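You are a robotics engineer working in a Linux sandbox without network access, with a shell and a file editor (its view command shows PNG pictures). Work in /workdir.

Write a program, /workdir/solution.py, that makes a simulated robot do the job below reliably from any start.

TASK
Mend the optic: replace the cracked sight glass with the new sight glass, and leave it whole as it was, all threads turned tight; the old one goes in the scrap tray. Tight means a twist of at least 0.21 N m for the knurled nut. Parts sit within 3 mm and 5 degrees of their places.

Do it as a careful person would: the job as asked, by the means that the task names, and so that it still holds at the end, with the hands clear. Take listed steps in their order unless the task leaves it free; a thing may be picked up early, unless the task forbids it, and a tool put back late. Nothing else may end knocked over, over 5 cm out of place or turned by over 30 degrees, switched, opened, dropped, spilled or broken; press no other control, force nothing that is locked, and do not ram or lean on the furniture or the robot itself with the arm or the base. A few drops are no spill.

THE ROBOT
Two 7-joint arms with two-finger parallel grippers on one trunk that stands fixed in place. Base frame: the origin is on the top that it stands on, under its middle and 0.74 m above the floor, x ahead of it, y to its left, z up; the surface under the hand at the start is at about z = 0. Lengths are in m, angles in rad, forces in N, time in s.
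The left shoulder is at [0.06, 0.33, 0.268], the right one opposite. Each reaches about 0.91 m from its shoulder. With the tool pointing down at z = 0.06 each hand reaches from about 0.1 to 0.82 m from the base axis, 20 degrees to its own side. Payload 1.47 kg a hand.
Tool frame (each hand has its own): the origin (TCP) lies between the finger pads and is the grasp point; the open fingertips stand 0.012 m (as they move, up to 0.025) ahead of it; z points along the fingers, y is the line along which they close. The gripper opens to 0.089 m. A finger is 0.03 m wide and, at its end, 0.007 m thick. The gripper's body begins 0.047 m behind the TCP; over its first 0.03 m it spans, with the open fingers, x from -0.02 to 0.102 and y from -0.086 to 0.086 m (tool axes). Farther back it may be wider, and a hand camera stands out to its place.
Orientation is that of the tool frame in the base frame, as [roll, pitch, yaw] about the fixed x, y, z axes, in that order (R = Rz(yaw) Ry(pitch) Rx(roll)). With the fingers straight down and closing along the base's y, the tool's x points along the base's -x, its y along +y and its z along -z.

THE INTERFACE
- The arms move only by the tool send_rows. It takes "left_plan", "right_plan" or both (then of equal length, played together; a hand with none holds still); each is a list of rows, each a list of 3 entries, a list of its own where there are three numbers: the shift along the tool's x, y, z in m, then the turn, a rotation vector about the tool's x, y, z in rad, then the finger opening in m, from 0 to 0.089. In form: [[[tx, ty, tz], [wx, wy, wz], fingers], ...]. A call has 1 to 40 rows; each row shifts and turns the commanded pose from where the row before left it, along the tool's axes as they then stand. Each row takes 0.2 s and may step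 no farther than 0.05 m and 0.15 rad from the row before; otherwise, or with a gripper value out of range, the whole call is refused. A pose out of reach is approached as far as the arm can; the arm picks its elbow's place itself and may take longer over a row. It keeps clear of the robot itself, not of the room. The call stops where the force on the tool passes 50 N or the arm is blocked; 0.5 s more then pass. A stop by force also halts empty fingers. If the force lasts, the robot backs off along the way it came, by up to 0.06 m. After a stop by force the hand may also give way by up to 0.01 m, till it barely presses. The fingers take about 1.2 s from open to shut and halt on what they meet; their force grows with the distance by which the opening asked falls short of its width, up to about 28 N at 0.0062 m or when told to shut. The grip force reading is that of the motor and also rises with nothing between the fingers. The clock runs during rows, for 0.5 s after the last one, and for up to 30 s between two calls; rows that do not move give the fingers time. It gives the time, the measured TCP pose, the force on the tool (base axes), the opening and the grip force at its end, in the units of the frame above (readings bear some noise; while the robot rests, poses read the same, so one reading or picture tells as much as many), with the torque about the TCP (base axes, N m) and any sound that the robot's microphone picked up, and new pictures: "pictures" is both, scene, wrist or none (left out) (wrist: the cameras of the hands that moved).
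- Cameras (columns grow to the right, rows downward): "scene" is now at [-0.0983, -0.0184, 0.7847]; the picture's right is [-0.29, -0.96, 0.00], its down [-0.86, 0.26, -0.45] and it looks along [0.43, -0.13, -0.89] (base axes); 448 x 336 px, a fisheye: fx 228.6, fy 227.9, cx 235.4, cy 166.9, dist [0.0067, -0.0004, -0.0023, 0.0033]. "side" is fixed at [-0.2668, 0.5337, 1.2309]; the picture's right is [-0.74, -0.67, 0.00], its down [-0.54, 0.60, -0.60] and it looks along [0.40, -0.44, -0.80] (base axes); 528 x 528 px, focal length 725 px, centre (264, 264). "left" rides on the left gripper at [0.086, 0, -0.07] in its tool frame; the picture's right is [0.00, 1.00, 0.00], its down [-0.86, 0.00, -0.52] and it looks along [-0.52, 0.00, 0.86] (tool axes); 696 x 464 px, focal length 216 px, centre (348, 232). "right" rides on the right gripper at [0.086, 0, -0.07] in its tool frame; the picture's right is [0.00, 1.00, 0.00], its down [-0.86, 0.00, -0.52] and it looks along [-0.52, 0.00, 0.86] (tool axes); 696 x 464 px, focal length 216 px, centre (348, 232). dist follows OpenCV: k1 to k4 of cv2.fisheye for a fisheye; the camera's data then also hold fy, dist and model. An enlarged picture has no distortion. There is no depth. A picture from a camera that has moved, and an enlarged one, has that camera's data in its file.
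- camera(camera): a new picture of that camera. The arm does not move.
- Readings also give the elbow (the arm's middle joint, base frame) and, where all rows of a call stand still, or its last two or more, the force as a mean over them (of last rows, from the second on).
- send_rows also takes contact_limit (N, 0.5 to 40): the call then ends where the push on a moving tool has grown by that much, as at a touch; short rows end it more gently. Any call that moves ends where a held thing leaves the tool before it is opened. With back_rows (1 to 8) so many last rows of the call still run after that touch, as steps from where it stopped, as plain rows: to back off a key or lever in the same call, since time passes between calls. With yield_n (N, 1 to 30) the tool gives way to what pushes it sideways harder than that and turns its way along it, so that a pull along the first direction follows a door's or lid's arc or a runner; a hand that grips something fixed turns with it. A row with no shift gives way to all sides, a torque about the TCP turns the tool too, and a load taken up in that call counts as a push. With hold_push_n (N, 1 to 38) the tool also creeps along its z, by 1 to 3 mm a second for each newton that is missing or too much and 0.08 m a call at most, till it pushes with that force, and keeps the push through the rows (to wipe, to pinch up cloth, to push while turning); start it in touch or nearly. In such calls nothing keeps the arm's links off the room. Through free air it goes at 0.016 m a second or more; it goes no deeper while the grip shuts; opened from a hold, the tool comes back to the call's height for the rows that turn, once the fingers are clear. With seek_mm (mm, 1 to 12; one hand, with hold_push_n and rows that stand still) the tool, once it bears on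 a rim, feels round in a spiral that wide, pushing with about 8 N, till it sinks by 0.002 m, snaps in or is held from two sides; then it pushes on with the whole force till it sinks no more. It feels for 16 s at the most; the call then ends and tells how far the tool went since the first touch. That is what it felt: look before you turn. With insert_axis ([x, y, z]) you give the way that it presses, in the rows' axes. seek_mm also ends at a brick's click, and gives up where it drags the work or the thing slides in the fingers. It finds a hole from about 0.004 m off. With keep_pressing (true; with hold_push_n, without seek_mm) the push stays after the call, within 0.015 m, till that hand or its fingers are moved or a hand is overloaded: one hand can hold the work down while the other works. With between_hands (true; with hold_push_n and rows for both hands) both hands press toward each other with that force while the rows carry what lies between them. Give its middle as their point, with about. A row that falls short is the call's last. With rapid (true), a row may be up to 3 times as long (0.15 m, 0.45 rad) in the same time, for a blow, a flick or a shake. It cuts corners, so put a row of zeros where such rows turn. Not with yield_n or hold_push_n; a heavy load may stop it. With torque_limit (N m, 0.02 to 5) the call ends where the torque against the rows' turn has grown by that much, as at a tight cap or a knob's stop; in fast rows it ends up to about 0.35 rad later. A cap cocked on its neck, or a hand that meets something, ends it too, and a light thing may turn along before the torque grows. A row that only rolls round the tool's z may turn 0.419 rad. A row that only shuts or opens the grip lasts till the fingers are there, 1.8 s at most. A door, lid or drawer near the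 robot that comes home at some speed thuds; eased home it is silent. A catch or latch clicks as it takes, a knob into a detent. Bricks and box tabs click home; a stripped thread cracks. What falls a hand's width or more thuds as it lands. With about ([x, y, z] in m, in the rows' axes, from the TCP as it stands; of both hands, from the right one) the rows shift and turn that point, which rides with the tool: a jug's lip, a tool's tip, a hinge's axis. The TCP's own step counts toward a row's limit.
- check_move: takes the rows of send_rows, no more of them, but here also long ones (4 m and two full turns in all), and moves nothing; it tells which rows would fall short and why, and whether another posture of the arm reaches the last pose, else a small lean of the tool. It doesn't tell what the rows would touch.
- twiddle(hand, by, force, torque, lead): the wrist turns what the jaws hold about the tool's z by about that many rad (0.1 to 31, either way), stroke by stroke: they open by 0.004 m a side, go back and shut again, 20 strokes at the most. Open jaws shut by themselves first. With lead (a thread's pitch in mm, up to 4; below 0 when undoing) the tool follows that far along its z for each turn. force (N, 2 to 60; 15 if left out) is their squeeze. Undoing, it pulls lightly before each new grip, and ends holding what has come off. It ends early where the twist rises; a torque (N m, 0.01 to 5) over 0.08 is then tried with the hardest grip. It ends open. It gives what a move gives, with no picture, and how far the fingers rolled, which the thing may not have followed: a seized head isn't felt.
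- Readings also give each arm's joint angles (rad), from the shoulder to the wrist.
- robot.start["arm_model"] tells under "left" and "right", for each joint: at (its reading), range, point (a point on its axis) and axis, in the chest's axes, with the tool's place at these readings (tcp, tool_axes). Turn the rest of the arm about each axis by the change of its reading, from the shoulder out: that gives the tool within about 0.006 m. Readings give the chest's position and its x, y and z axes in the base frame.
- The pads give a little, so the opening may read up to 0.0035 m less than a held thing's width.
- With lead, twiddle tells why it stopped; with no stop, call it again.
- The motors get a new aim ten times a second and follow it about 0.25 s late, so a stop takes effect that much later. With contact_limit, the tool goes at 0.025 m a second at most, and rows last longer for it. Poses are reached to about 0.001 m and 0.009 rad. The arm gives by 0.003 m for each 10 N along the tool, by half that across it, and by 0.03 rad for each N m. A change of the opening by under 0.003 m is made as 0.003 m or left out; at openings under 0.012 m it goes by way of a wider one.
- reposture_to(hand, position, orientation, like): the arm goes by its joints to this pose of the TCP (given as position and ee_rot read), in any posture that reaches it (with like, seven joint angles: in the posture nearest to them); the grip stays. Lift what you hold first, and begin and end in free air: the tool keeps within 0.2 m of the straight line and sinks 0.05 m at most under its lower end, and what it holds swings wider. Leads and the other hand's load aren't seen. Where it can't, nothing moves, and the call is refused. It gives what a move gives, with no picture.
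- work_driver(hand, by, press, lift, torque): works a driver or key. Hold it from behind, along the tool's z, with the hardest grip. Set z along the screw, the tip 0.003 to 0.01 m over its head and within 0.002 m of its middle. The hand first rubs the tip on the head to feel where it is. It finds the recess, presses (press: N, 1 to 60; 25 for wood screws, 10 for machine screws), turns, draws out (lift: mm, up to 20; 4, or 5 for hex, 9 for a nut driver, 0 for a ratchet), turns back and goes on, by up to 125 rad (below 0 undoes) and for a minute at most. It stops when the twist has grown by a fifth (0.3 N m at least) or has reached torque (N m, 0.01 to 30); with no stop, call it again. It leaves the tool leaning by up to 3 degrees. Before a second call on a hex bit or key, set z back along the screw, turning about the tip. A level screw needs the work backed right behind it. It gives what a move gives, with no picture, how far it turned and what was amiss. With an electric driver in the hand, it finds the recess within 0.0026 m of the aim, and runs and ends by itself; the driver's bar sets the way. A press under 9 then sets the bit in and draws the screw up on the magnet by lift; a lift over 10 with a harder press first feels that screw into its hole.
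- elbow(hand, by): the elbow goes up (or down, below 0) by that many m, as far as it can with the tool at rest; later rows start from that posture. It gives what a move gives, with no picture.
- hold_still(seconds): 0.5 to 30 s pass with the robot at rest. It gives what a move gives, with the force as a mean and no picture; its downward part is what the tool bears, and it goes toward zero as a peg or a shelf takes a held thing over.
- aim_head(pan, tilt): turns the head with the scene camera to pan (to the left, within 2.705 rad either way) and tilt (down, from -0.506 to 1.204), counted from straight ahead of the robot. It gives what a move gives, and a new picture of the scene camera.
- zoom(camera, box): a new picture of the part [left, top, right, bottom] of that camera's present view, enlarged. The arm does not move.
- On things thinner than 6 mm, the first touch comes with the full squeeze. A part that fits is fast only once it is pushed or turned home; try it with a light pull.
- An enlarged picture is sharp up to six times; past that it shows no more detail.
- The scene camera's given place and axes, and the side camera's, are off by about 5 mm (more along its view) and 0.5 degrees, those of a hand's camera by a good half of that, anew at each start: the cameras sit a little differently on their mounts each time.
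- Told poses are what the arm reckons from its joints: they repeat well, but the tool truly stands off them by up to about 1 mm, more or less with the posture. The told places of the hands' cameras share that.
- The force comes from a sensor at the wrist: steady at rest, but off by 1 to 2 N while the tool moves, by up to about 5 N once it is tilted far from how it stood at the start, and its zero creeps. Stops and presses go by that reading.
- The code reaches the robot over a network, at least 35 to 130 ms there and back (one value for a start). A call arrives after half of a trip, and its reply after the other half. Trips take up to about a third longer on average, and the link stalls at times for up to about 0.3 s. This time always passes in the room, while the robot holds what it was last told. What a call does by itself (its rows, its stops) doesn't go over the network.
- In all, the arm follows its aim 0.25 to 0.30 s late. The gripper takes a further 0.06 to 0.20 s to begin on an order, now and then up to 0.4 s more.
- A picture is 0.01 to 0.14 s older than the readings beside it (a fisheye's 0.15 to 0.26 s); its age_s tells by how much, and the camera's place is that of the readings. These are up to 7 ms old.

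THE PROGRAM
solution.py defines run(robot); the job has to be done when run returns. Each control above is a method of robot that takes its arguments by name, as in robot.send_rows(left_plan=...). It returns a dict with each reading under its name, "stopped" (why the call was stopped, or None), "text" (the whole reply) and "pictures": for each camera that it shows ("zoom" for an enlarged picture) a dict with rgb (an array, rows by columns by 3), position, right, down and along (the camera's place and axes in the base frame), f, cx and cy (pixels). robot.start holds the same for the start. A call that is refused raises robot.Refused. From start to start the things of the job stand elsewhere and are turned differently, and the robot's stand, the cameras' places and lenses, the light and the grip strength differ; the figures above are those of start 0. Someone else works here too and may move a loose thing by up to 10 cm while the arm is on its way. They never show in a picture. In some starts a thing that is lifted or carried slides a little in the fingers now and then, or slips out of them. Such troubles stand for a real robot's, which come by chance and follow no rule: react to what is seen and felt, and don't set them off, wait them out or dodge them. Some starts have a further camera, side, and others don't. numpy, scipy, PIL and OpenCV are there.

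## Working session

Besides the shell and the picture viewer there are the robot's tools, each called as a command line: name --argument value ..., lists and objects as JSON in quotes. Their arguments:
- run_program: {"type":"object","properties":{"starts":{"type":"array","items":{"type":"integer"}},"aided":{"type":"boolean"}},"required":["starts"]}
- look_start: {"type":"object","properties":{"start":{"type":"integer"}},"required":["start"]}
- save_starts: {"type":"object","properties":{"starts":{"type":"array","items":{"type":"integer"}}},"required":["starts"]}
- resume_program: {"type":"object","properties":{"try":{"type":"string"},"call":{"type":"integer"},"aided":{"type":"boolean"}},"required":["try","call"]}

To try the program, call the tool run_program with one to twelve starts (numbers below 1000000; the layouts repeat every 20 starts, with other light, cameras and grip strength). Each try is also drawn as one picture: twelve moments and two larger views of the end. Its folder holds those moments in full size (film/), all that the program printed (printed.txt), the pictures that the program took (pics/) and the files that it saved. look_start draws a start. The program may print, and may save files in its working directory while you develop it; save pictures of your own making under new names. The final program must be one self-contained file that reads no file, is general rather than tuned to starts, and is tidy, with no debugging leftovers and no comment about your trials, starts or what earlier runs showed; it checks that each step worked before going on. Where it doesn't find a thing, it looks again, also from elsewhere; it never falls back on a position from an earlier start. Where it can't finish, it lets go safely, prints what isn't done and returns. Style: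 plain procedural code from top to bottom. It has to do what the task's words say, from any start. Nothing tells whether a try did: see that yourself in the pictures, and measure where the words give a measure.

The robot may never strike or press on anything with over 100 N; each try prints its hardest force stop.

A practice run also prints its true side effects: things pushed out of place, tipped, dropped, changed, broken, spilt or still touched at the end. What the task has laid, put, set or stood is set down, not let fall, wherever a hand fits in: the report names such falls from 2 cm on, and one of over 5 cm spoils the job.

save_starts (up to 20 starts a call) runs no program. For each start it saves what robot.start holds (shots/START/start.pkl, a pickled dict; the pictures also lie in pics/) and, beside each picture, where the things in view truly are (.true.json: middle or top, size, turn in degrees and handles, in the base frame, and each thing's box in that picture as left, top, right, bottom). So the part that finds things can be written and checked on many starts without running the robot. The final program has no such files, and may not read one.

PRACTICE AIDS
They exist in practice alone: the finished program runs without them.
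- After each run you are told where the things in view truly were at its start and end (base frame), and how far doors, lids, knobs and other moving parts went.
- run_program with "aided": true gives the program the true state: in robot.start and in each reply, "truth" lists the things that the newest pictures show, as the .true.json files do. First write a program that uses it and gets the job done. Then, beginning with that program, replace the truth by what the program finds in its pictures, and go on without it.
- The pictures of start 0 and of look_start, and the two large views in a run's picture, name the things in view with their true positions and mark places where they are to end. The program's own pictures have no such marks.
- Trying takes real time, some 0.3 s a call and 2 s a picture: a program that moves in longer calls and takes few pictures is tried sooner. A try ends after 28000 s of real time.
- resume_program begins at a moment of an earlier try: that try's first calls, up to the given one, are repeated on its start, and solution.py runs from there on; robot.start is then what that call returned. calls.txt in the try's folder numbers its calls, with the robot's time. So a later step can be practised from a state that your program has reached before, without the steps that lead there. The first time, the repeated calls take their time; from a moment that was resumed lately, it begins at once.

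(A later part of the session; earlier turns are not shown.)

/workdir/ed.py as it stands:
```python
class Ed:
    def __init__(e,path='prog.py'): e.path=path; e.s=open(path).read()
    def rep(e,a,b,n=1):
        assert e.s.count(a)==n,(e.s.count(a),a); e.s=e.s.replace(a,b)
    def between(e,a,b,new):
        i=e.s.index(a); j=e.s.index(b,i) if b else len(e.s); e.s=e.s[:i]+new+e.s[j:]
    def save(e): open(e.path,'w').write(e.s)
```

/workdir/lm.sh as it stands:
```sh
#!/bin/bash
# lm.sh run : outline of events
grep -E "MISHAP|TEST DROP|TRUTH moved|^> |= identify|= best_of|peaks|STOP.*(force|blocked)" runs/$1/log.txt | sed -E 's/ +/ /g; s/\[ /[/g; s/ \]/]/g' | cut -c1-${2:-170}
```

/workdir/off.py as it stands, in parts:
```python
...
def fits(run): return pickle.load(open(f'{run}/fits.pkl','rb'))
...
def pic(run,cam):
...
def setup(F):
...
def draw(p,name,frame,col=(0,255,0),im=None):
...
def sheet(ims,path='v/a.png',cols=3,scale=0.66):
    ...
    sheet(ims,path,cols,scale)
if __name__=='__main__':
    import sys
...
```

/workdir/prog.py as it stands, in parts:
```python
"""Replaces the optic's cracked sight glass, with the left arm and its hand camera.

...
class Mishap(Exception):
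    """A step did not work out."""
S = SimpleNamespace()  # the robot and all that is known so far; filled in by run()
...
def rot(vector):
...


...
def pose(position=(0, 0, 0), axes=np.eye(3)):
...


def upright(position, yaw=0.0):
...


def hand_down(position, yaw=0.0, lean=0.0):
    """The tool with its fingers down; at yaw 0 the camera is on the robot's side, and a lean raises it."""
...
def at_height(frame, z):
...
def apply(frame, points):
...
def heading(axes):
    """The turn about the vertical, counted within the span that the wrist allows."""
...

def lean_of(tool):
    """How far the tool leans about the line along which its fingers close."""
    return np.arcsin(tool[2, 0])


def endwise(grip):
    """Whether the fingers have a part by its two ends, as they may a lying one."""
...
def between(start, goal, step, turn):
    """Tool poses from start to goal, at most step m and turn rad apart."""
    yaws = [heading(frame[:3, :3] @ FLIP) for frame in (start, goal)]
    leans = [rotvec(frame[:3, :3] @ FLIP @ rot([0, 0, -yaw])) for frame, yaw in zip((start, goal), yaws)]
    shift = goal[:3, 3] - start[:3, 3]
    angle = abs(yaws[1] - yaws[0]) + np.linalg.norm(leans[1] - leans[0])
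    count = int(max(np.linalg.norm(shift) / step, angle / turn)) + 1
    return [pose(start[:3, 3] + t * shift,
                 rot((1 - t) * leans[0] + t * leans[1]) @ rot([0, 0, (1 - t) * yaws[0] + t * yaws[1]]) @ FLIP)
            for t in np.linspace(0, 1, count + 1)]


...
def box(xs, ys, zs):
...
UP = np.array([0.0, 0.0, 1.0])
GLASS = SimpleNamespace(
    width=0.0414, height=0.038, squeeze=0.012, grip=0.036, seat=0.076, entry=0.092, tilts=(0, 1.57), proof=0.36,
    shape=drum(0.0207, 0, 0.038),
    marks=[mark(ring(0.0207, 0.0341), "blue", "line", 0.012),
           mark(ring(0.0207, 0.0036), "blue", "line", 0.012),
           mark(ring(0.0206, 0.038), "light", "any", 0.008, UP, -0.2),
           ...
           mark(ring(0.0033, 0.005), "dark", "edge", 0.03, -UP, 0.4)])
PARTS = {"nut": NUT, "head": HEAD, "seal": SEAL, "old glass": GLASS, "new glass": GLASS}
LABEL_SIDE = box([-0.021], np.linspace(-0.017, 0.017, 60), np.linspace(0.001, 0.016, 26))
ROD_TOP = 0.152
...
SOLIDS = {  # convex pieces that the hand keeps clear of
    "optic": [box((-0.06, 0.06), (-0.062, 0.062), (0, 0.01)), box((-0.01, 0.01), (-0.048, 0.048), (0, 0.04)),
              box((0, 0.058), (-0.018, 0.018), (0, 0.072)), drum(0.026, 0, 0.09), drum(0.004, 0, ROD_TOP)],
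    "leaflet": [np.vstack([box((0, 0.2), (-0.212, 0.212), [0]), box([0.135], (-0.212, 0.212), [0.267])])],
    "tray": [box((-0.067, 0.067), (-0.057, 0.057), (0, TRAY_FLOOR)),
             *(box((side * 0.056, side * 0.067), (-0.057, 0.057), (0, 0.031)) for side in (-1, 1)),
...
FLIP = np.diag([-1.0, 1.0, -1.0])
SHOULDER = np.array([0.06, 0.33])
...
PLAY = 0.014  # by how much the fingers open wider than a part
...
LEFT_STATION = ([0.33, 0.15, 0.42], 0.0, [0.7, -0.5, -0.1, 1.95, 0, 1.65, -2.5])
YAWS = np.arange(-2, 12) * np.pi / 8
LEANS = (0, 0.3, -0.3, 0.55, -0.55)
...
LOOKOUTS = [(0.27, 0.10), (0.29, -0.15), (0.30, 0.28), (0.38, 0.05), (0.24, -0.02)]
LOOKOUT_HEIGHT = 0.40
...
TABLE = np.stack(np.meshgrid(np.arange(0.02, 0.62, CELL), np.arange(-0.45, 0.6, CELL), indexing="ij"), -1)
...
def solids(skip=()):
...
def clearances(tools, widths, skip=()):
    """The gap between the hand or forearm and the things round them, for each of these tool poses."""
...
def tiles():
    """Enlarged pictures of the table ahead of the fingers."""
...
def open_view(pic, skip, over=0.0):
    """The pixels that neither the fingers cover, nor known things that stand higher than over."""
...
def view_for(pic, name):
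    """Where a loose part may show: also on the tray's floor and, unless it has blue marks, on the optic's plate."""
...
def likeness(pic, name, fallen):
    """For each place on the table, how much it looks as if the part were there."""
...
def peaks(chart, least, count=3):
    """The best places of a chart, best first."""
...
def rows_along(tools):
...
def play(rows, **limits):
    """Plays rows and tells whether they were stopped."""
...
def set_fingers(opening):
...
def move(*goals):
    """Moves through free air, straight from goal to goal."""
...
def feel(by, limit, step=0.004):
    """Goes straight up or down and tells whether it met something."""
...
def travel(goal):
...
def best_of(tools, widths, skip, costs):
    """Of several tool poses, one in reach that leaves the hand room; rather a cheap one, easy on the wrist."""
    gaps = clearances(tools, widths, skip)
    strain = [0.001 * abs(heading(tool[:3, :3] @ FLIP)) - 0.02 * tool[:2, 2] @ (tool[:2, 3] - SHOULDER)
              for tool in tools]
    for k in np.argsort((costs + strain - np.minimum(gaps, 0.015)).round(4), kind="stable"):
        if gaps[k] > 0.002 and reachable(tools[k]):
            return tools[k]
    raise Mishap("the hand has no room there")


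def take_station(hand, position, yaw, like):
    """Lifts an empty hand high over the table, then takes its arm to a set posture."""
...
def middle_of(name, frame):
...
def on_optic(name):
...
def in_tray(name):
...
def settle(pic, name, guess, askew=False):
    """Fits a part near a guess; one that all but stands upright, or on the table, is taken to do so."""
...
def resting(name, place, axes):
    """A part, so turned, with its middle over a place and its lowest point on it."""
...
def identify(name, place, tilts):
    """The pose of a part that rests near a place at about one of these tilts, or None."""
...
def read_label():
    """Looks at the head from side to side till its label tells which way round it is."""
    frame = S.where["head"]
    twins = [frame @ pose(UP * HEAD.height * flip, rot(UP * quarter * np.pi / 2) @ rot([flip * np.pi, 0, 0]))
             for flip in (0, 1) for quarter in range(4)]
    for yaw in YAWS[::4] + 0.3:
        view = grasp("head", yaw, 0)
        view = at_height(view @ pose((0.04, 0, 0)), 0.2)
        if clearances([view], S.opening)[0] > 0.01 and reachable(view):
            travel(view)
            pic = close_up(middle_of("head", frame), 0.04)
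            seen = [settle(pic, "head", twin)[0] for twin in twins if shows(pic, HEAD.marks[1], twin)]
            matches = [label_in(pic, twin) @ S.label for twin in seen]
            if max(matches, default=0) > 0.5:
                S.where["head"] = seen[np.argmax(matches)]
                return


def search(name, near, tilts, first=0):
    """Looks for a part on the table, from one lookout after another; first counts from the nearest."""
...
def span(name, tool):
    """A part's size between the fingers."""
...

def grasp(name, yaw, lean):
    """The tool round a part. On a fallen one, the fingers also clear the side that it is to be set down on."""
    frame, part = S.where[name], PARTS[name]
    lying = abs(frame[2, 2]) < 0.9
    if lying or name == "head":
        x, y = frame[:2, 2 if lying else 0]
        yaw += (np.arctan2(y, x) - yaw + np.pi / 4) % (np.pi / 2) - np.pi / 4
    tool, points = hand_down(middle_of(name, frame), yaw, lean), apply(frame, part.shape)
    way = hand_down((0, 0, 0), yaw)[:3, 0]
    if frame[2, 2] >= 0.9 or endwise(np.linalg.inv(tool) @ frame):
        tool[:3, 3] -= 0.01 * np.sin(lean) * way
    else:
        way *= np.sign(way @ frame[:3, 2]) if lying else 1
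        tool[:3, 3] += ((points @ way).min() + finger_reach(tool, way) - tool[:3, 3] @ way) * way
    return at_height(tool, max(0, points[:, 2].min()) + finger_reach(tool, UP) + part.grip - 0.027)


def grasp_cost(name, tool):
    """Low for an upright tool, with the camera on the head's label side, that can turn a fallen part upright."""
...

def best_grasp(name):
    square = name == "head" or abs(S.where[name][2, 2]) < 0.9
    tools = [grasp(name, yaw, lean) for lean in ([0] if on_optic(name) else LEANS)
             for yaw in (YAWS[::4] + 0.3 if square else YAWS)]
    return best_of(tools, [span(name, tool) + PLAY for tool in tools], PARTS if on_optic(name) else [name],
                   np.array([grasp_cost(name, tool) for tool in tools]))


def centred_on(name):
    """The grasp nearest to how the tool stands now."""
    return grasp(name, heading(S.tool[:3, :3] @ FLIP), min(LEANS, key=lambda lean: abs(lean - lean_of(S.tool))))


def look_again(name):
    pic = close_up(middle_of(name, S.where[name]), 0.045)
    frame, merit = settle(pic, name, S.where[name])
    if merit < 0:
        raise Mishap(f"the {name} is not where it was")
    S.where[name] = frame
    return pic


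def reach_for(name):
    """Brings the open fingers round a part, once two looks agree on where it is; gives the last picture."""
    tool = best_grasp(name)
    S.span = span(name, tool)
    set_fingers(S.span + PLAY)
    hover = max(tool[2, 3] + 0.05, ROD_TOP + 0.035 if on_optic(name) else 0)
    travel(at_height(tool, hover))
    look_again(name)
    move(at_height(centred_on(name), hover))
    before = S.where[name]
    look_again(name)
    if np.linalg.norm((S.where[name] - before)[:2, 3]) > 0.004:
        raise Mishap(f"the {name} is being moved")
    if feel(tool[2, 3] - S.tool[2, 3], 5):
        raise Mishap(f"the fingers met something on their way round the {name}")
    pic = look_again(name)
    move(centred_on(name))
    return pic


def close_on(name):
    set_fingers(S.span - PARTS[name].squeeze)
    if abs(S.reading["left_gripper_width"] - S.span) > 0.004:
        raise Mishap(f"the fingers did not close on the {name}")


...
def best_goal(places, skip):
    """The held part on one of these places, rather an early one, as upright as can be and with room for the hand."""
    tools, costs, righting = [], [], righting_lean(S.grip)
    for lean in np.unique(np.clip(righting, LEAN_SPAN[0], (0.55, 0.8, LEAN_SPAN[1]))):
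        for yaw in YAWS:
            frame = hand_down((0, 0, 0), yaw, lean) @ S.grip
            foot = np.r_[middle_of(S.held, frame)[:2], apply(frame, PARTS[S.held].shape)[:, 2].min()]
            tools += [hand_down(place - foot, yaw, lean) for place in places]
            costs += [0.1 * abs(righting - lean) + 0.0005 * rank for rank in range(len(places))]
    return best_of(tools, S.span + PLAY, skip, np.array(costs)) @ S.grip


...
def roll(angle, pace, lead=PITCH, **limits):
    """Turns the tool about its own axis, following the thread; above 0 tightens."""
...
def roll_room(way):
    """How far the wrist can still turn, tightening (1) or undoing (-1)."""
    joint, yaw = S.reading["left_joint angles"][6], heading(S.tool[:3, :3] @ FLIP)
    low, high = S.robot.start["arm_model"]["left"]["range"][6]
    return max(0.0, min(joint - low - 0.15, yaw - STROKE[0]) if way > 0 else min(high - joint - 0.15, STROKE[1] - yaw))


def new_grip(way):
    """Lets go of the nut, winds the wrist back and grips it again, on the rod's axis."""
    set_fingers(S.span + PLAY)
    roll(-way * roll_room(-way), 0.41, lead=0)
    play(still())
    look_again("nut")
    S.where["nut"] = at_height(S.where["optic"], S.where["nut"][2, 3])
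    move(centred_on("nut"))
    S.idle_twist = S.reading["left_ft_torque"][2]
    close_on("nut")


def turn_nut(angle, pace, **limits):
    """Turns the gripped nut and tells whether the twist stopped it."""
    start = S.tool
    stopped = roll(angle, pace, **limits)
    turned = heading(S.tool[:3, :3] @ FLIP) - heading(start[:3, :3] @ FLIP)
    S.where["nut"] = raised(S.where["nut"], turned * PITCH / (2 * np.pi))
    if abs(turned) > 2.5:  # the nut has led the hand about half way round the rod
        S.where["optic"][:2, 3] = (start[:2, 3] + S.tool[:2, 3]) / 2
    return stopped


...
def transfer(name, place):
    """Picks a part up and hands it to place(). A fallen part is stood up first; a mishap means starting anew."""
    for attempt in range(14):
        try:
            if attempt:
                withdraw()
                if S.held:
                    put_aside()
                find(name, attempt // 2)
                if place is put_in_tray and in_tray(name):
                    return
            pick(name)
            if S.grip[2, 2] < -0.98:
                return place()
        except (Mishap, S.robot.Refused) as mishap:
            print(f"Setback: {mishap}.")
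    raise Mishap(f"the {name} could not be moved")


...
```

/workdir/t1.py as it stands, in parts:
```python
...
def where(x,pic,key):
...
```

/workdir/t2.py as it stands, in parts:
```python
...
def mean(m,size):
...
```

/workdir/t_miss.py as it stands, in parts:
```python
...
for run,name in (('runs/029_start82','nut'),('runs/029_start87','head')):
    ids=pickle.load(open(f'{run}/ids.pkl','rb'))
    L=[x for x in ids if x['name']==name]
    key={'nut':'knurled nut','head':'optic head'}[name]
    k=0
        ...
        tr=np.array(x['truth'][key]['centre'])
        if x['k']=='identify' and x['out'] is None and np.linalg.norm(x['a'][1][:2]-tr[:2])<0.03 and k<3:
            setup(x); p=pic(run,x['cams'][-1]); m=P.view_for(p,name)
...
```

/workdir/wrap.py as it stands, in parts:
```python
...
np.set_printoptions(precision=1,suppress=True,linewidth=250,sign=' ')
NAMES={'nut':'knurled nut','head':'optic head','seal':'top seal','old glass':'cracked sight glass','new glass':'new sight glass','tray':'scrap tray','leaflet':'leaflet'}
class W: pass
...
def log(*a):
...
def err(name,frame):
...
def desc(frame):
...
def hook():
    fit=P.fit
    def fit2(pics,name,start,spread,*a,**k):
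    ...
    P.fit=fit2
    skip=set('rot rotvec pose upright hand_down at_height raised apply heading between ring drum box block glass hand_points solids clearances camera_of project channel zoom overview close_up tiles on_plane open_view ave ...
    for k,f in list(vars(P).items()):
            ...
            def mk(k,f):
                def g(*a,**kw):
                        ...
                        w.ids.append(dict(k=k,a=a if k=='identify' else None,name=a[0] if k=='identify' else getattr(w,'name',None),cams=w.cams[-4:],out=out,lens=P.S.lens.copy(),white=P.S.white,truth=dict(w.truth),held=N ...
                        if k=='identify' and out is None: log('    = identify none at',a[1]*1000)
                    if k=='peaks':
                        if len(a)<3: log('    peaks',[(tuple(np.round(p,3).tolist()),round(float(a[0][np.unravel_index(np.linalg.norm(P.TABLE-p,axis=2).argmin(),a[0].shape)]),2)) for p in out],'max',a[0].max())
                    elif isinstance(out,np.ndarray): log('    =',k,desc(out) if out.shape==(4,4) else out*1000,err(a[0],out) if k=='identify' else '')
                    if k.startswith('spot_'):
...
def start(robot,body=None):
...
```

View /workdir/v/a.png

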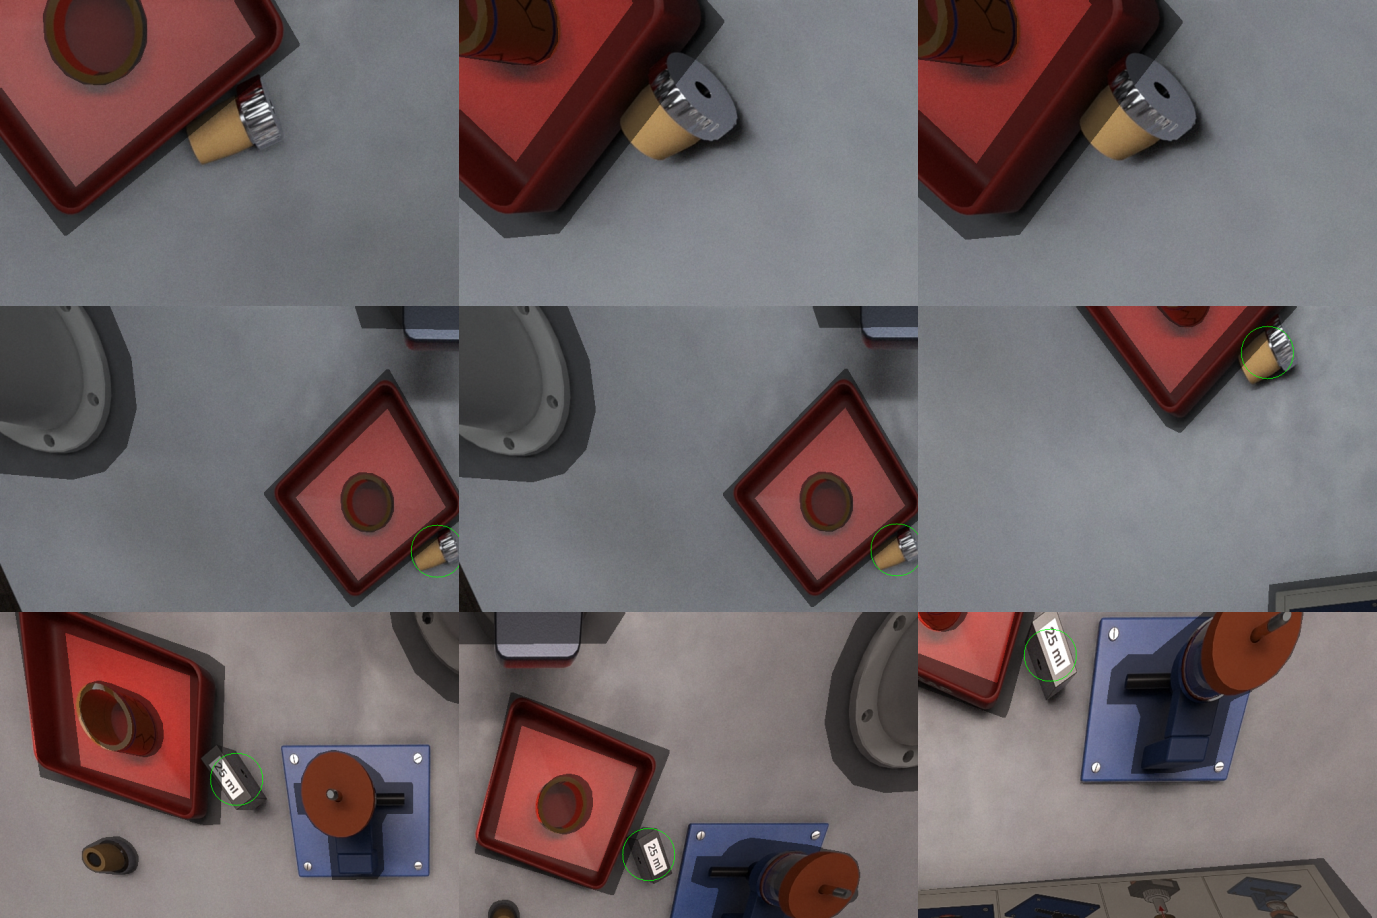

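```bash
cd /workdir && nproc && cat > t_ids.py <<'E'
# replays every identify call of the runs, prints merit and error
from off import *
import sys,t_id,multiprocessing as mp
cv2.setNumThreads(1)
KEY={'nut':'knurled nut','head':'optic head','seal':'top seal','old glass':'cracked sight glass','new glass':'new sight glass'}
def job(a):
    run,x=a; setup(x); name,place,tilts=x['a']; p=pic(run,x['cams'][-1]); raw=dict(p)
    P.close_up=lambda *a:p
    res=[]; st=P.settle
    def rec(*a):
        r=st(*a); res.append(r); return r
    P.settle=rec
    try: P.identify(name,place,tilts)
    finally: P.settle=st
    f,m=max(res,key=lambda r:r[1]); tr=x['truth'].get(KEY[name])
    c=P.middle_of(name,f); e=np.linalg.norm(c-tr['centre'])*1000; d=np.linalg.norm(place[:2]-tr['centre'][:2])*1000
    im=t_id.draw(raw,name,f); cv2.putText(im,f"{run[5:]} {name} m={m*1000:.0f} e={e:.0f}",(5,30),0,1,(255,255,0),2)
    return run[5:],name,len(tilts),round(d),round(e),round(m*1000),tr['tilt'],round(np.degrees(np.arccos(np.clip(f[2,2],-1,1)))),im
if __name__=='__main__':
    J=[]
    for f in sorted(sum([glob.glob(f'runs/{g}_start*/ids.pkl') for g in sys.argv[1:]],[])):
        run=f[:-8]; seen=[]
        for x in pickle.load(open(f,'rb')):
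            if x['k']=='identify' and x['a'][1][2]==0:
                key=np.r_[x['a'][1][:2],x['tool'][:2,3]]
                if any(n==x['name'] and np.linalg.norm(key-k)<0.02 for n,k in seen): continue
                seen.append((x['name'],key)); J.append((run,x))
    print(len(J))
    R=mp.Pool().map(job,J,1)
    for name in KEY:
        print(name,'true ',sorted((r[5],r[4]) for r in R if r[1]==name and r[3]<30))
        print(name,'false',sorted(r[5] for r in R if r[1]==name and r[3]>=30))
    bad=[r for r in R if (r[3]<30 and (r[5]<=0 or r[4]>6)) or (r[3]>=30 and r[5]>-5)]
    for r in bad: print(r[:-1])
    if bad: sheet([r[-1] for r in bad][:30],'v/a.png',5,0.4)
E
time python t_ids.py 027 028 029
```

```text
2
129
nut true  [(-7, 2), (-4, 5), (-2, 5), (10, 1), (14, 1), (19, 8), (26, 4), (31, 5), (35, 1), (36, 2), (39, 1), (39, 2)]
nut false [3, 4, 4, 5, 6, 6]
head true  [(-16, 14), (-10, 5), (5, 15), (7, 3), (10, 0), (26, 1), (32, 1), (32, 2), (33, 6), (35, 3)]
head false [-28, -12, -11, -11, -11, -10, -7, -3, -2, -1, -1, -1, 0, 0, 1, 3, 7, 8, 12]
seal true  [(-27, 29), (-22, 20), (-4, 3), (1, 3), (3, 3), (14, 2), (20, 1), (20, 2), (31, 0), (39, 2), (47, 1), (49, 1), (49, 2), (50, 1), (51, 1), (51, 2), (52, 1), (54, 3), (58, 1), (60, 1), (64, 0), (70, 2), (71, 2), (72, 0), (73, 3), (74, 1), (74, 2), (74, 3), (76, 2), (77, 1), (78, 1), (79, 2), (81, 3), (82, 1), (85, 1), (88, 1), (88, 3), (89, 1), (89, 1), (90, 2), (92, 1), (96, 1), (96, 1), (102, 0), (103, 1), (106, 2), (106, 3)]
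seal false []
old glass true  [(-7, 7), (-1, 4), (8, 1), (11, 4), (33, 1), (37, 1), (52, 3), (61, 1), (81, 4)]
old glass false [-30, -21, -4, 22]
new glass true  [(-1, 2), (38, 1), (41, 1), (44, 0), (46, 1), (47, 1), (47, 1), (55, 1), (56, 2), (59, 1), (59, 2), (60, 1), (61, 0), (62, 1), (63, 1), (64, 1), (64, 2), (66, 1), (74, 1), (78, 0)]
new glass false [-64, -56]
('028_start80', 'seal', 3, 9, 3, -4, 180, 179)
('028_start80', 'seal', 3, 29, 29, -27, 180, 92)
('028_start80', 'seal', 3, 21, 20, -22, 180, 95)
('028_start84', 'new glass', 1, 10, 2, -1, 0, 0)
('028_start89', 'head', 3, 448, 439, -1, 0, 88)
('028_start89', 'head', 3, 458, 448, 0, 0, 89)
('028_start89', 'head', 3, 500, 515, -1, 0, 44)
('028_start89', 'head', 3, 9, 15, 5, 0, 92)
('028_start89', 'head', 3, 357, 368, -1, 0, 125)
('028_start89', 'head', 3, 13, 14, -16, 0, 86)
('028_start89', 'head', 3, 18, 5, -10, 0, 0)
('029_start81', 'old glass', 2, 1, 4, -1, 180, 85)
('029_start81', 'old glass', 2, 196, 190, 22, 180, 106)
('029_start82', 'old glass', 2, 1, 7, -7, 0, 78)
('029_start82', 'old glass', 2, 255, 258, -4, 0, 97)
('029_start82', 'nut', 3, 9, 5, -2, 98, 92)
('029_start82', 'nut', 3, 441, 454, 3, 98, 131)
('029_start82', 'nut', 3, 493, 488, 4, 98, 132)
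('029_start82', 'nut', 3, 543, 561, 5, 98, 136)
('029_start82', 'nut', 3, 528, 540, 4, 98, 139)
('029_start82', 'nut', 3, 9, 5, -4, 98, 119)
('029_start82', 'nut', 3, 482, 483, 6, 98, 121)
('029_start82', 'nut', 3, 443, 447, 6, 98, 121)
('029_start85', 'nut', 3, 9, 8, 19, 99, 97)
('029_start87', 'head', 3, 567, 557, -3, 90, 111)
('029_start87', 'head', 3, 571, 558, -2, 90, 110)
('029_start87', 'head', 3, 576, 564, 0, 90, 111)
('029_start87', 'head', 3, 654, 654, 1, 90, 0)
('029_start87', 'head', 3, 649, 633, 12, 90, 102)
('029_start87', 'head', 3, 673, 670, 3, 90, 0)
('029_start87', 'head', 3, 662, 656, 7, 90, 18)
('029_start87', 'head', 3, 639, 650, 8, 90, 100)
('029_start88', 'nut', 3, 7, 2, -7, 98, 98)
real	4m48.764s
user	9m1.361s
sys	0m1.217s
```

View /workdir/v/a.png

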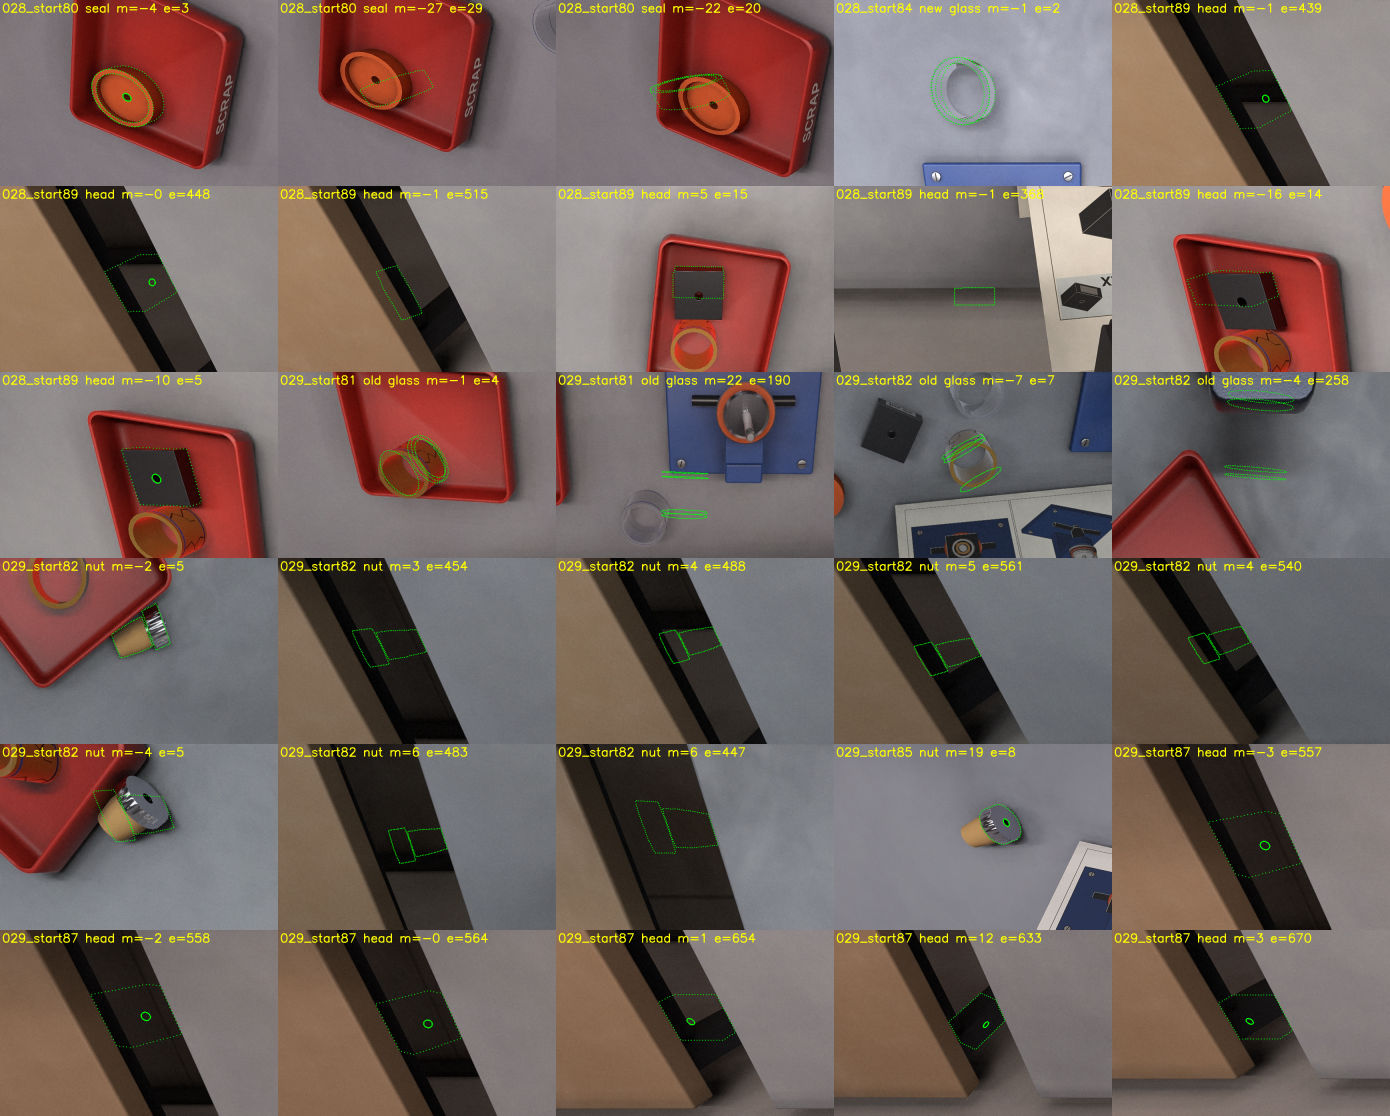

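```bash
cd /workdir && cp prog.py prog_v3.py && python - <<'E'
from ed import Ed
e=Ed()
e.rep('''def view_for(pic, name):
    """Where a loose part may show: also on the tray's floor and, unless it has blue marks, on the optic's plate."""
    return open_view(pic, [name], 0.006 if PARTS[name] is GLASS else 0.012)
''','''def view_for(pic, name, *skip):
    """Where a loose part may show: also on the tray's floor and, unless it has blue marks, on the optic's plate."""
    return open_view(pic, [name, *skip], 0.006 if PARTS[name] is GLASS else 0.012)
''')
e.rep('''    if colour == "dark":
        image = image - np.median(image)
''','''    if colour == "dark":  # or its white label
        image = np.abs(image - np.median(image))
''')
e.rep('''    """The pose of a part that rests near a place at about one of these tilts, or None."""''','''    """The pose and merit of a part that rests near a place at about one of these tilts."""''')
e.rep('''np.where(view_for(pic, name)[..., None]''','''np.where(view_for(pic, name, "tray")[..., None]''')
e.rep('''    frame, merit = max((settle(pic, name, guess, len(tilts) > 1) for guess in guesses), key=lambda result: result[1])
    return frame if merit > 0 else None
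''','''    return max((settle(pic, name, guess, len(tilts) > 1) for guess in guesses), key=lambda result: result[1])
''')
e.between('def search(','def spot_optic','''def search(name, near, tilts, first=0):
    """Looks for a part on the table, from one lookout after another; first counts from the nearest."""
    nearness = np.exp(-np.sum((TABLE - near) ** 2, 2) / 0.5) * (np.abs(TABLE[..., 1]) < WORK_WIDTH / 2)
    for lookout in np.roll(sorted(LOOKOUTS, key=lambda lookout: np.linalg.norm(lookout - near)), -first, 0):
        travel(hand_down([*lookout, LOOKOUT_HEIGHT]))
        chart = np.max([likeness(pic, name, len(tilts) > 1) for pic in tiles()], 0)
        found = [identify(name, np.r_[place, 0], tilts) for place in peaks(chart * nearness, 0.2)]
        frame, merit = max(found, key=lambda result: result[1], default=(None, 0))
        if merit > 0:
            return frame
    raise Mishap(f"the {name} is nowhere to be seen")


def find(name, first):
    """Finds a part that is not where it was thought to be: on the rod, or else on the table, however it lies."""
    play(rows_along(between(S.tool, hand_down(LEFT_STATION[0]), 0.035, 0.14)))
    take_station("left", *LEFT_STATION)
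    merit = 0
    if on_optic(name):
        travel(hand_down([*S.where["optic"][:2, 3], 0.22]))
        frame, merit = identify(name, S.where["optic"][:3, 3] + UP * (PARTS[name].seat + 0.004), [0])
    S.where[name] = frame if merit > 0 else search(name, S.where[name][:2, 3], PARTS[name].tilts, first)
    if name == "head" and S.label is not None:
        read_label()


''')
e.rep('''LOOKOUT_HEIGHT = 0.40
''','''LOOKOUT_HEIGHT = 0.40
WORK_WIDTH = 0.76  # of the table, from the one arm's foot to the other's
''')
e.save()
E
cat > t_chart.py <<'E'
from off import *
import sys,multiprocessing as mp
from t_ids import KEY
cv2.setNumThreads(1)
def job(a):
    run,x=a; setup(x); name=x['name']; tr=x['truth'][KEY[name]]
    chart=np.max([P.likeness(pic(run,c),name,True) for c in x['cams']],0)*(np.abs(P.TABLE[...,1])<0.38)
    pk=P.peaks(chart,0.2); d=np.linalg.norm(P.TABLE-tr['centre'][:2],axis=2)
    return run[5:],name,tr['tilt'],round(float(chart[d<0.015].max()),2),round(float(chart[d>0.04].max()),2),[int(np.linalg.norm(p-tr['centre'][:2])*1000) for p in pk]
if __name__=='__main__':
    J=[]
    for f in sorted(sum([glob.glob(f'runs/{g}_start*/ids.pkl') for g in sys.argv[2:]],[])):
        run=f[:-8]; seen=[]
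        for x in pickle.load(open(f,'rb')):
            if x['k']=='peaks' and x['name']==sys.argv[1] and KEY[x['name']] in x['truth']:
                key=np.r_[x['truth'][KEY[x['name']]]['centre'][:2],x['tool'][:2,3]]
                if any(np.linalg.norm(key-k)<0.02 for k in seen): continue
                seen.append(key); J.append((run,x))
    for r in mp.Pool().map(job,J,1): print(r)
E
python t_chart.py head 027 028 029
```

```text
('028_start84', 'head', 0, 0.54, 0.29, [2, 281, 25])
('028_start89', 'head', 0, 0.33, 0.26, [5, 136])
('028_start89', 'head', 0, 0.12, 0.28, [209, 192])
('028_start89', 'head', 0, 0.45, 0.3, [3, 143, 23])
('028_start89', 'head', 0, 0.5, 0.26, [2, 201, 26])
('028_start89', 'head', 0, 0.43, 0.26, [9, 23, 24])
('028_start89', 'head', 0, 0.42, 0.31, [12, 206, 17])
('028_start89', 'head', 0, 0.39, 0.29, [10, 141, 26])
('028_start89', 'head', 0, 0.17, 0.36, [367, 342, 360])
('028_start89', 'head', 0, 0.47, 0.24, [12, 32, 18])
('029_start85', 'head', 0, 0.58, 0.24, [3, 22, 28])
('029_start87', 'head', 90, 0.26, 0.2, [7, 150])
('029_start87', 'head', 90, 0.27, 0.34, [445, 8, 181])
('029_start87', 'head', 90, 0.28, 0.14, [4])
('029_start87', 'head', 90, 0.19, 0.21, [170])
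('029_start87', 'head', 90, 0.4, 0.32, [12, 570, 77])
('029_start90', 'head', 0, 0.56, 0.24, [2, 23, 23])
```

```bash
cd /workdir && python - <<'E'
from ed import Ed
e=Ed()
e.rep('peaks(chart * nearness, 0.2)','peaks(chart * nearness, 0.15)')
e.rep('''    """Of several tool poses, one in reach that leaves the hand room; rather a cheap one, easy on the wrist."""''','''    """Which of these tool poses is in reach and leaves the hand room; rather a cheap one, easy on the wrist."""''')
e.rep('''            return tools[k]
''','''            return k
''')
e.rep('''    return best_of(tools, S.span + PLAY, skip, np.array(costs)) @ S.grip
''','''    return tools[best_of(tools, S.span + PLAY, skip, np.array(costs))] @ S.grip
''')
e.rep('def grasp(name, yaw, lean):','def grasp(name, yaw, lean=0.0, shift=0.0):')
e.rep('''    way = hand_down((0, 0, 0), yaw)[:3, 0]
    if frame''','''    way = hand_down((0, 0, 0), yaw)[:3, 0]
    aside = shift * way
    if frame''')
e.rep('''    return at_height(tool, max(0, points''','''    return at_height(pose(aside) @ tool, max(0, points''')
e.rep('''grasp("head", yaw, 0)''','''grasp("head", yaw)''')
e.between('def best_grasp','def look_again','''def best_grasp(name):
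    """The yaw, lean and shift of the best grasp; a part that lies close by something is taken off its middle."""
    square = name == "head" or abs(S.where[name][2, 2]) < 0.9
    yaws = YAWS[::4] + 0.3 if square else YAWS
    styles = box(yaws, [0], [0]) if on_optic(name) else box(yaws, LEANS, (0, 0.008, -0.008))
    tools = [grasp(name, *style) for style in styles]
    costs = [grasp_cost(name, tool) for tool in tools] + 1.5 * np.abs(styles[:, 2])
    skip = PARTS if on_optic(name) else [name]
    return styles[best_of(tools, [span(name, tool) + PLAY for tool in tools], skip, costs)]


''')
e.between('    tool = best_grasp(name)','def close_on','''    style = best_grasp(name)
    tool = grasp(name, *style)
    S.span = span(name, tool)
    set_fingers(S.span + PLAY)
    hover = max(tool[2, 3] + 0.05, ROD_TOP + 0.035 if on_optic(name) else 0)
    travel(at_height(tool, hover))
    style[0] = yaw_of(tool)
    look_again(name)
    move(at_height(grasp(name, *style), hover))
    before = S.where[name]
    look_again(name)
    if np.linalg.norm((S.where[name] - before)[:2, 3]) > 0.004:
        raise Mishap(f"the {name} is being moved")
    if feel(tool[2, 3] - S.tool[2, 3], 5):
        raise Mishap(f"the fingers met something on their way round the {name}")
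    pic = look_again(name)
    move(grasp(name, *style))
    return pic


''')
e.rep('''    move(centred_on("nut"))''','''    move(grasp("nut", yaw_of(S.tool)))''')
e.rep('''def lean_of(tool):''','''def yaw_of(tool):
    return heading(tool[:3, :3] @ FLIP)


def lean_of(tool):''')
e.rep('yaws = [heading(frame[:3, :3] @ FLIP) for frame in (start, goal)]','yaws = [yaw_of(start), yaw_of(goal)]')
e.rep('abs(heading(tool[:3, :3] @ FLIP)) - 0.02 * tool[:2, 2] @ (tool[:2, 3] - SHOULDER)\n              for tool in tools]','abs(yaw_of(tool)) - 0.02 * tool[:2, 2] @ (tool[:2, 3] - SHOULDER) for tool in tools]')
e.rep('S.reading["left_joint angles"][6], heading(S.tool[:3, :3] @ FLIP)','S.reading["left_joint angles"][6], yaw_of(S.tool)')
e.rep('turned = heading(S.tool[:3, :3] @ FLIP) - heading(start[:3, :3] @ FLIP)','turned = yaw_of(S.tool) - yaw_of(start)')
e.rep('''                if place is put_in_tray and in_tray(name):
                    return
''','''                if place is put_in_tray and in_tray(name) and attempt > 4:
                    return  # it fell where it belongs, and the fingers can't get at it
''')
e.save()
e=Ed('wrap.py')
e.rep("grasp_cost'.split())","grasp_cost yaw_of best_of'.split())")
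e.rep('''                        if k=='identify' and out is None: log('    = identify none at',a[1]*1000)''','''                        if k=='identify': log('    = identify at',a[1]*1000,desc(out[0]),f'merit={out[1]*1000:.0f}',err(a[0],out[0]))''')
e.rep("desc(out) if out.shape==(4,4) else out*1000,err(a[0],out) if k=='identify' else '')","desc(out) if out.shape==(4,4) else out*1000)")
e.save()
E
sed -i 's/= best_of/= best_grasp/' lm.sh; grep -n "centred_on\|heading(" prog.py; cat > t_room2.py <<'E'
from off import *
import sys
P.reachable=lambda g:True
for run in sys.argv[1:]:
    ids=pickle.load(open(f'{run}/ids.pkl','rb'))
    for I in [x for x in ids if x['k']=='identify' and x['out'] is not None][-3:]:
        setup(I); name=I['name']; S.where[name]=I['out']
        try:
            st=P.best_grasp(name); t=P.grasp(name,*st); print(run,name,np.round(st,3).tolist(),P.clearances([t],P.span(name,t)+P.PLAY,[name])*1000,P.endwise(np.linalg.inv(t)@I['out']))
        except P.Mishap as e: print(run,name,e)
E
python t_room2.py runs/029_start88 runs/029_start91
```

```text
56:def heading(axes):
63:    return heading(tool[:3, :3] @ FLIP)
620:    guess = upright(guess[:3, 3] * (1, 1, aloft), heading(guess[:3, :3]))
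runs/029_start88 nut the hand has no room there
runs/029_start88 nut the hand has no room there
runs/029_start88 nut the hand has no room there
runs/029_start91 new glass [1.085, 0.0, -0.008] [ 2.8] True
runs/029_start91 new glass [1.085, 0.0, -0.008] [ 5.3] True
runs/029_start91 new glass [1.085, 0.0, -0.008] [ 5.6] True
```

```bash
cd /workdir && python t_room.py runs/029_start88 runs/029_start91
```

```text
runs/029_start88 nut [-0.4  0.9 -0.2]
   robot [[67, 67, 67, 67], [105, 50, 26, 70], [26, 70, 105, 50], [120, 37, -5, 63], [-5, 63, 120, 37]]
   leaflet [[67, 67, 67, 57], [99, 50, 26, 70], [26, 70, 99, 41], [112, 37, -5, 63], [-5, 63, 112, 34]]
   tray [[-5, -4, -5, -4], [-4, -4, -5, -5], [-5, -5, -4, -4], [-5, -3, -5, -5], [-5, -5, -5, -3]]
   optic [[57, 67, 67, 67], [89, 50, 26, 70], [26, 70, 105, 50], [116, 37, -5, 63], [-5, 63, 120, 37]]
   head [[67, 67, 67, 67], [105, 50, 26, 70], [26, 70, 105, 50], [120, 37, -5, 63], [-5, 63, 120, 37]]
   seal [[67, 67, 67, 67], [105, 50, 26, 70], [26, 70, 105, 50], [120, 37, -5, 63], [-5, 63, 120, 37]]
   old glass [[67, 67, 67, 67], [105, 50, 26, 70], [26, 70, 105, 50], [120, 37, -5, 63], [-5, 63, 120, 37]]
   new glass [[67, 67, 67, 67], [105, 50, 26, 70], [26, 70, 105, 50], [120, 37, -5, 63], [-5, 63, 120, 37]]
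   endwise [False, True, False, True]
runs/029_start91 new glass [ 0.3 -0.9  0. ]
   robot [[63, 65, 63, 65], [100, 70, 31, 70], [31, 70, 100, 70], [90, 41, -10, 72], [-10, 72, 90, 41]]
   leaflet [[16, 43, 16, 4], [15, 23, 27, 40], [27, 49, 15, -19], [17, 2, -10, 48], [-10, 48, 17, -37]]
   tray [[-4, -2, -4, -2], [-3, -4, -4, -1], [-4, -1, -3, -4], [-2, 0, -10, -2], [-10, -2, -2, 0]]
   optic [[61, 65, 63, 65], [91, 62, 31, 70], [28, 70, 100, 62], [90, 41, -10, 72], [-10, 72, 90, 41]]
   nut [[63, 65, 63, 65], [100, 70, 31, 70], [31, 70, 100, 70], [90, 41, -10, 72], [-10, 72, 90, 41]]
   head [[46, 52, 46, 52], [57, 60, 31, 46], [31, 46, 57, 60], [65, 41, -10, 42], [-10, 42, 65, 41]]
   seal [[63, 65, 63, 65], [100, 70, 31, 70], [31, 70, 100, 70], [90, 41, -10, 72], [-10, 72, 90, 41]]
   old glass [[17, 42, 17, 42], [14, 48, 18, 33], [18, 27, 14, 48], [10, 41, -10, 21], [-10, 9, 10, 41]]
   endwise [False, True, False, True]
```

View /workdir/v/a.png

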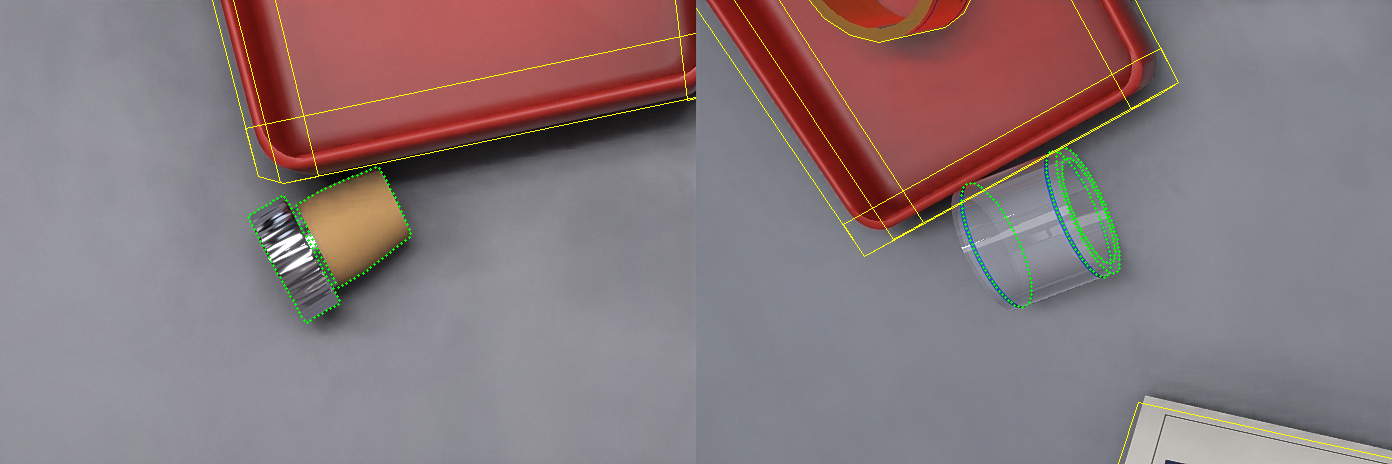

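```bash
cd /workdir && python - <<'E'
from ed import Ed
e=Ed()
e.rep('def grasp(name, yaw, lean=0.0, shift=0.0):','def grasp(name, yaw, lean=0.0, shift=0.0, skew=0.0):')
e.rep('''% (np.pi / 2) - np.pi / 4
''','''% (np.pi / 2) - np.pi / 4 + skew
''')
e.between('def best_grasp','def look_again','''def best_grasp(name):
    """The yaw, lean, shift and skew of the best grasp; the last three serve where a part lies close by something."""
    lying = abs(S.where[name][2, 2]) < 0.9
    choices = [[0]] * 3 if on_optic(name) else [LEANS, (0, 0.008, -0.008), (0, 0.3, -0.3) if lying else [0]]
    styles = np.array(list(product(YAWS[::4] + 0.3 if lying or name == "head" else YAWS, *choices)))
    tools = [grasp(name, *style) for style in styles]
    costs = [grasp_cost(name, tool) for tool in tools] + np.abs(styles[:, 2:]) @ (1.5, 0.1)
    skip = PARTS if on_optic(name) else [name]
    return styles[best_of(tools, [span(name, tool) + PLAY for tool in tools], skip, costs)]


''')
e.rep('from types import','from itertools import product\nfrom types import')
e.rep('''    middle, turn = middle_of(name, grip), rot(np.cross(grip[:3, 2], grip[:3, 2] * (1, 0, 1)))
''','''    squared = grip[:3, 2] * ((0, 1, 0) if endwise(grip) else (1, 0, 1))
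    middle, turn = middle_of(name, grip), rot(np.cross(grip[:3, 2], squared))
''')
e.rep("style[0] = yaw_of(tool)","style[0] = yaw_of(tool) - style[3]")
e.save()
E
python t_room2.py runs/029_start88 runs/029_start91
cat > t_feas.py <<'E'
# share of rolled-away parts for which there is a grasp
from off import *
import sys,multiprocessing as mp
from scipy.spatial import ConvexHull
P.reachable=lambda g:np.linalg.norm(g[:2,3]-g[:2,2]*0.25-P.SHOULDER)>0.17
def layouts():
    out=[]
    for f in sorted(glob.glob('runs/02[789]_start*/fits.pkl')):
        F=[x for x in pickle.load(open(f,'rb')) if x['held']=='old glass']
        if F: out.append(F[0]['where'])
    return out
L=layouts()
def job(i):
    rng=np.random.default_rng(i); S.where=dict(L[i%len(L)]); S.held=None
    S.where['old glass']=P.upright(S.where['tray'][:3,3]+(0,0,0.004))
    name=['nut','nut','head','seal','new glass'][i%5]; tilt=rng.choice({'nut':[1.68],'head':[0,0,1.57],'seal':[0,3.14],'new glass':[0,1.57]}[name])
    H=[ConvexHull(s[:,:2]).equations for s in P.solids([name])]
    def gap(f):
        pts=P.apply(f,P.PARTS[name].shape)[:,:2]; pts=np.vstack([pts,pts.mean(0),(pts+np.roll(pts,2,0))/2,(pts+np.roll(pts,4,0))/2]); return min((pts@h[:,:2].T+h[:,2]).max(1).min() for h in H)
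    R=P.rot([0,0,rng.uniform(0,6.3)])@P.rot([0,tilt,0])
    while True:
        p=np.r_[S.where['optic'][:2,3]+rng.normal(0,0.1,2),0]
        if gap(P.resting(name,p,R))>0.003: break
    a=rng.uniform(0,6.3); hit=False
    for k in range(int(rng.uniform(0,100))):
        q=p+0.002*np.array([np.cos(a),np.sin(a),0])
        if gap(P.resting(name,q,R))<0: hit=True; break
        p=q
    S.where[name]=P.resting(name,p,R)
    near=min((k for k in S.where if k!=name),key=lambda k:min((p[:2]@h[:,:2].T+h[:,2]).max() for h in [ConvexHull(P.apply(S.where[k],s)[:,:2]).equations for s in P.SOLIDS[k]]))
    try: P.best_grasp(name); ok=True
    except P.Mishap: ok=False
    return name,round(tilt,1),hit,near,ok
if __name__=='__main__':
    R=mp.Pool().map(job,range(int(sys.argv[1])))
    from collections import Counter
    print('all',np.mean([r[4] for r in R]),'hit share',np.mean([r[2] for r in R]))
    for j in (slice(0,2),slice(2,4)):
        A=Counter(r[j] for r in R); B=Counter(r[j] for r in R if not r[4])
        print({tuple(map(str,k)):f'{B[k]}/{A[k]}' for k in sorted(A)})
E
time OMP_NUM_THREADS=1 python t_feas.py 200
```

```text
runs/029_start88 nut [1.085, 0.0, -0.008, -0.3] [ 7.9] True
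runs/029_start88 nut [1.085, 0.0, -0.008, -0.3] [ 8.3] True
runs/029_start88 nut [1.085, 0.0, -0.008, -0.3] [ 8.6] True
runs/029_start91 new glass [1.085, 0.0, -0.008, 0.0] [ 2.8] True
runs/029_start91 new glass [1.085, 0.0, -0.008, 0.0] [ 5.3] True
runs/029_start91 new glass [1.085, 0.0, -0.008, 0.0] [ 5.6] True
all 0.95 hit share 0.49
{('head', '0.0'): '6/23', ('head', '1.6'): '0/17', ('new glass', '0.0'): '0/20', ('new glass', '1.6'): '0/20', ('nut', '1.7'): '3/80', ('seal', '0.0'): '1/16', ('seal', '3.1'): '0/24'}
{('False', 'head'): '0/2', ('False', 'leaflet'): '0/19', ('False', 'new glass'): '0/3', ('False', 'nut'): '0/4', ('False', 'optic'): '0/24', ('False', 'robot'): '0/38', ('False', 'seal'): '0/3', ('False', 'tray'): '0/9', ('True', 'leaflet'): '1/21', ('True', 'new glass'): '1/6', ('True', 'nut'): '0/2', ('True', 'optic'): '3/36', ('True', 'robot'): '4/25', ('True', 'seal'): '0/1', ('True', 'tray'): '1/7'}
real	0m52.220s
user	1m31.871s
sys	0m0.200s
```

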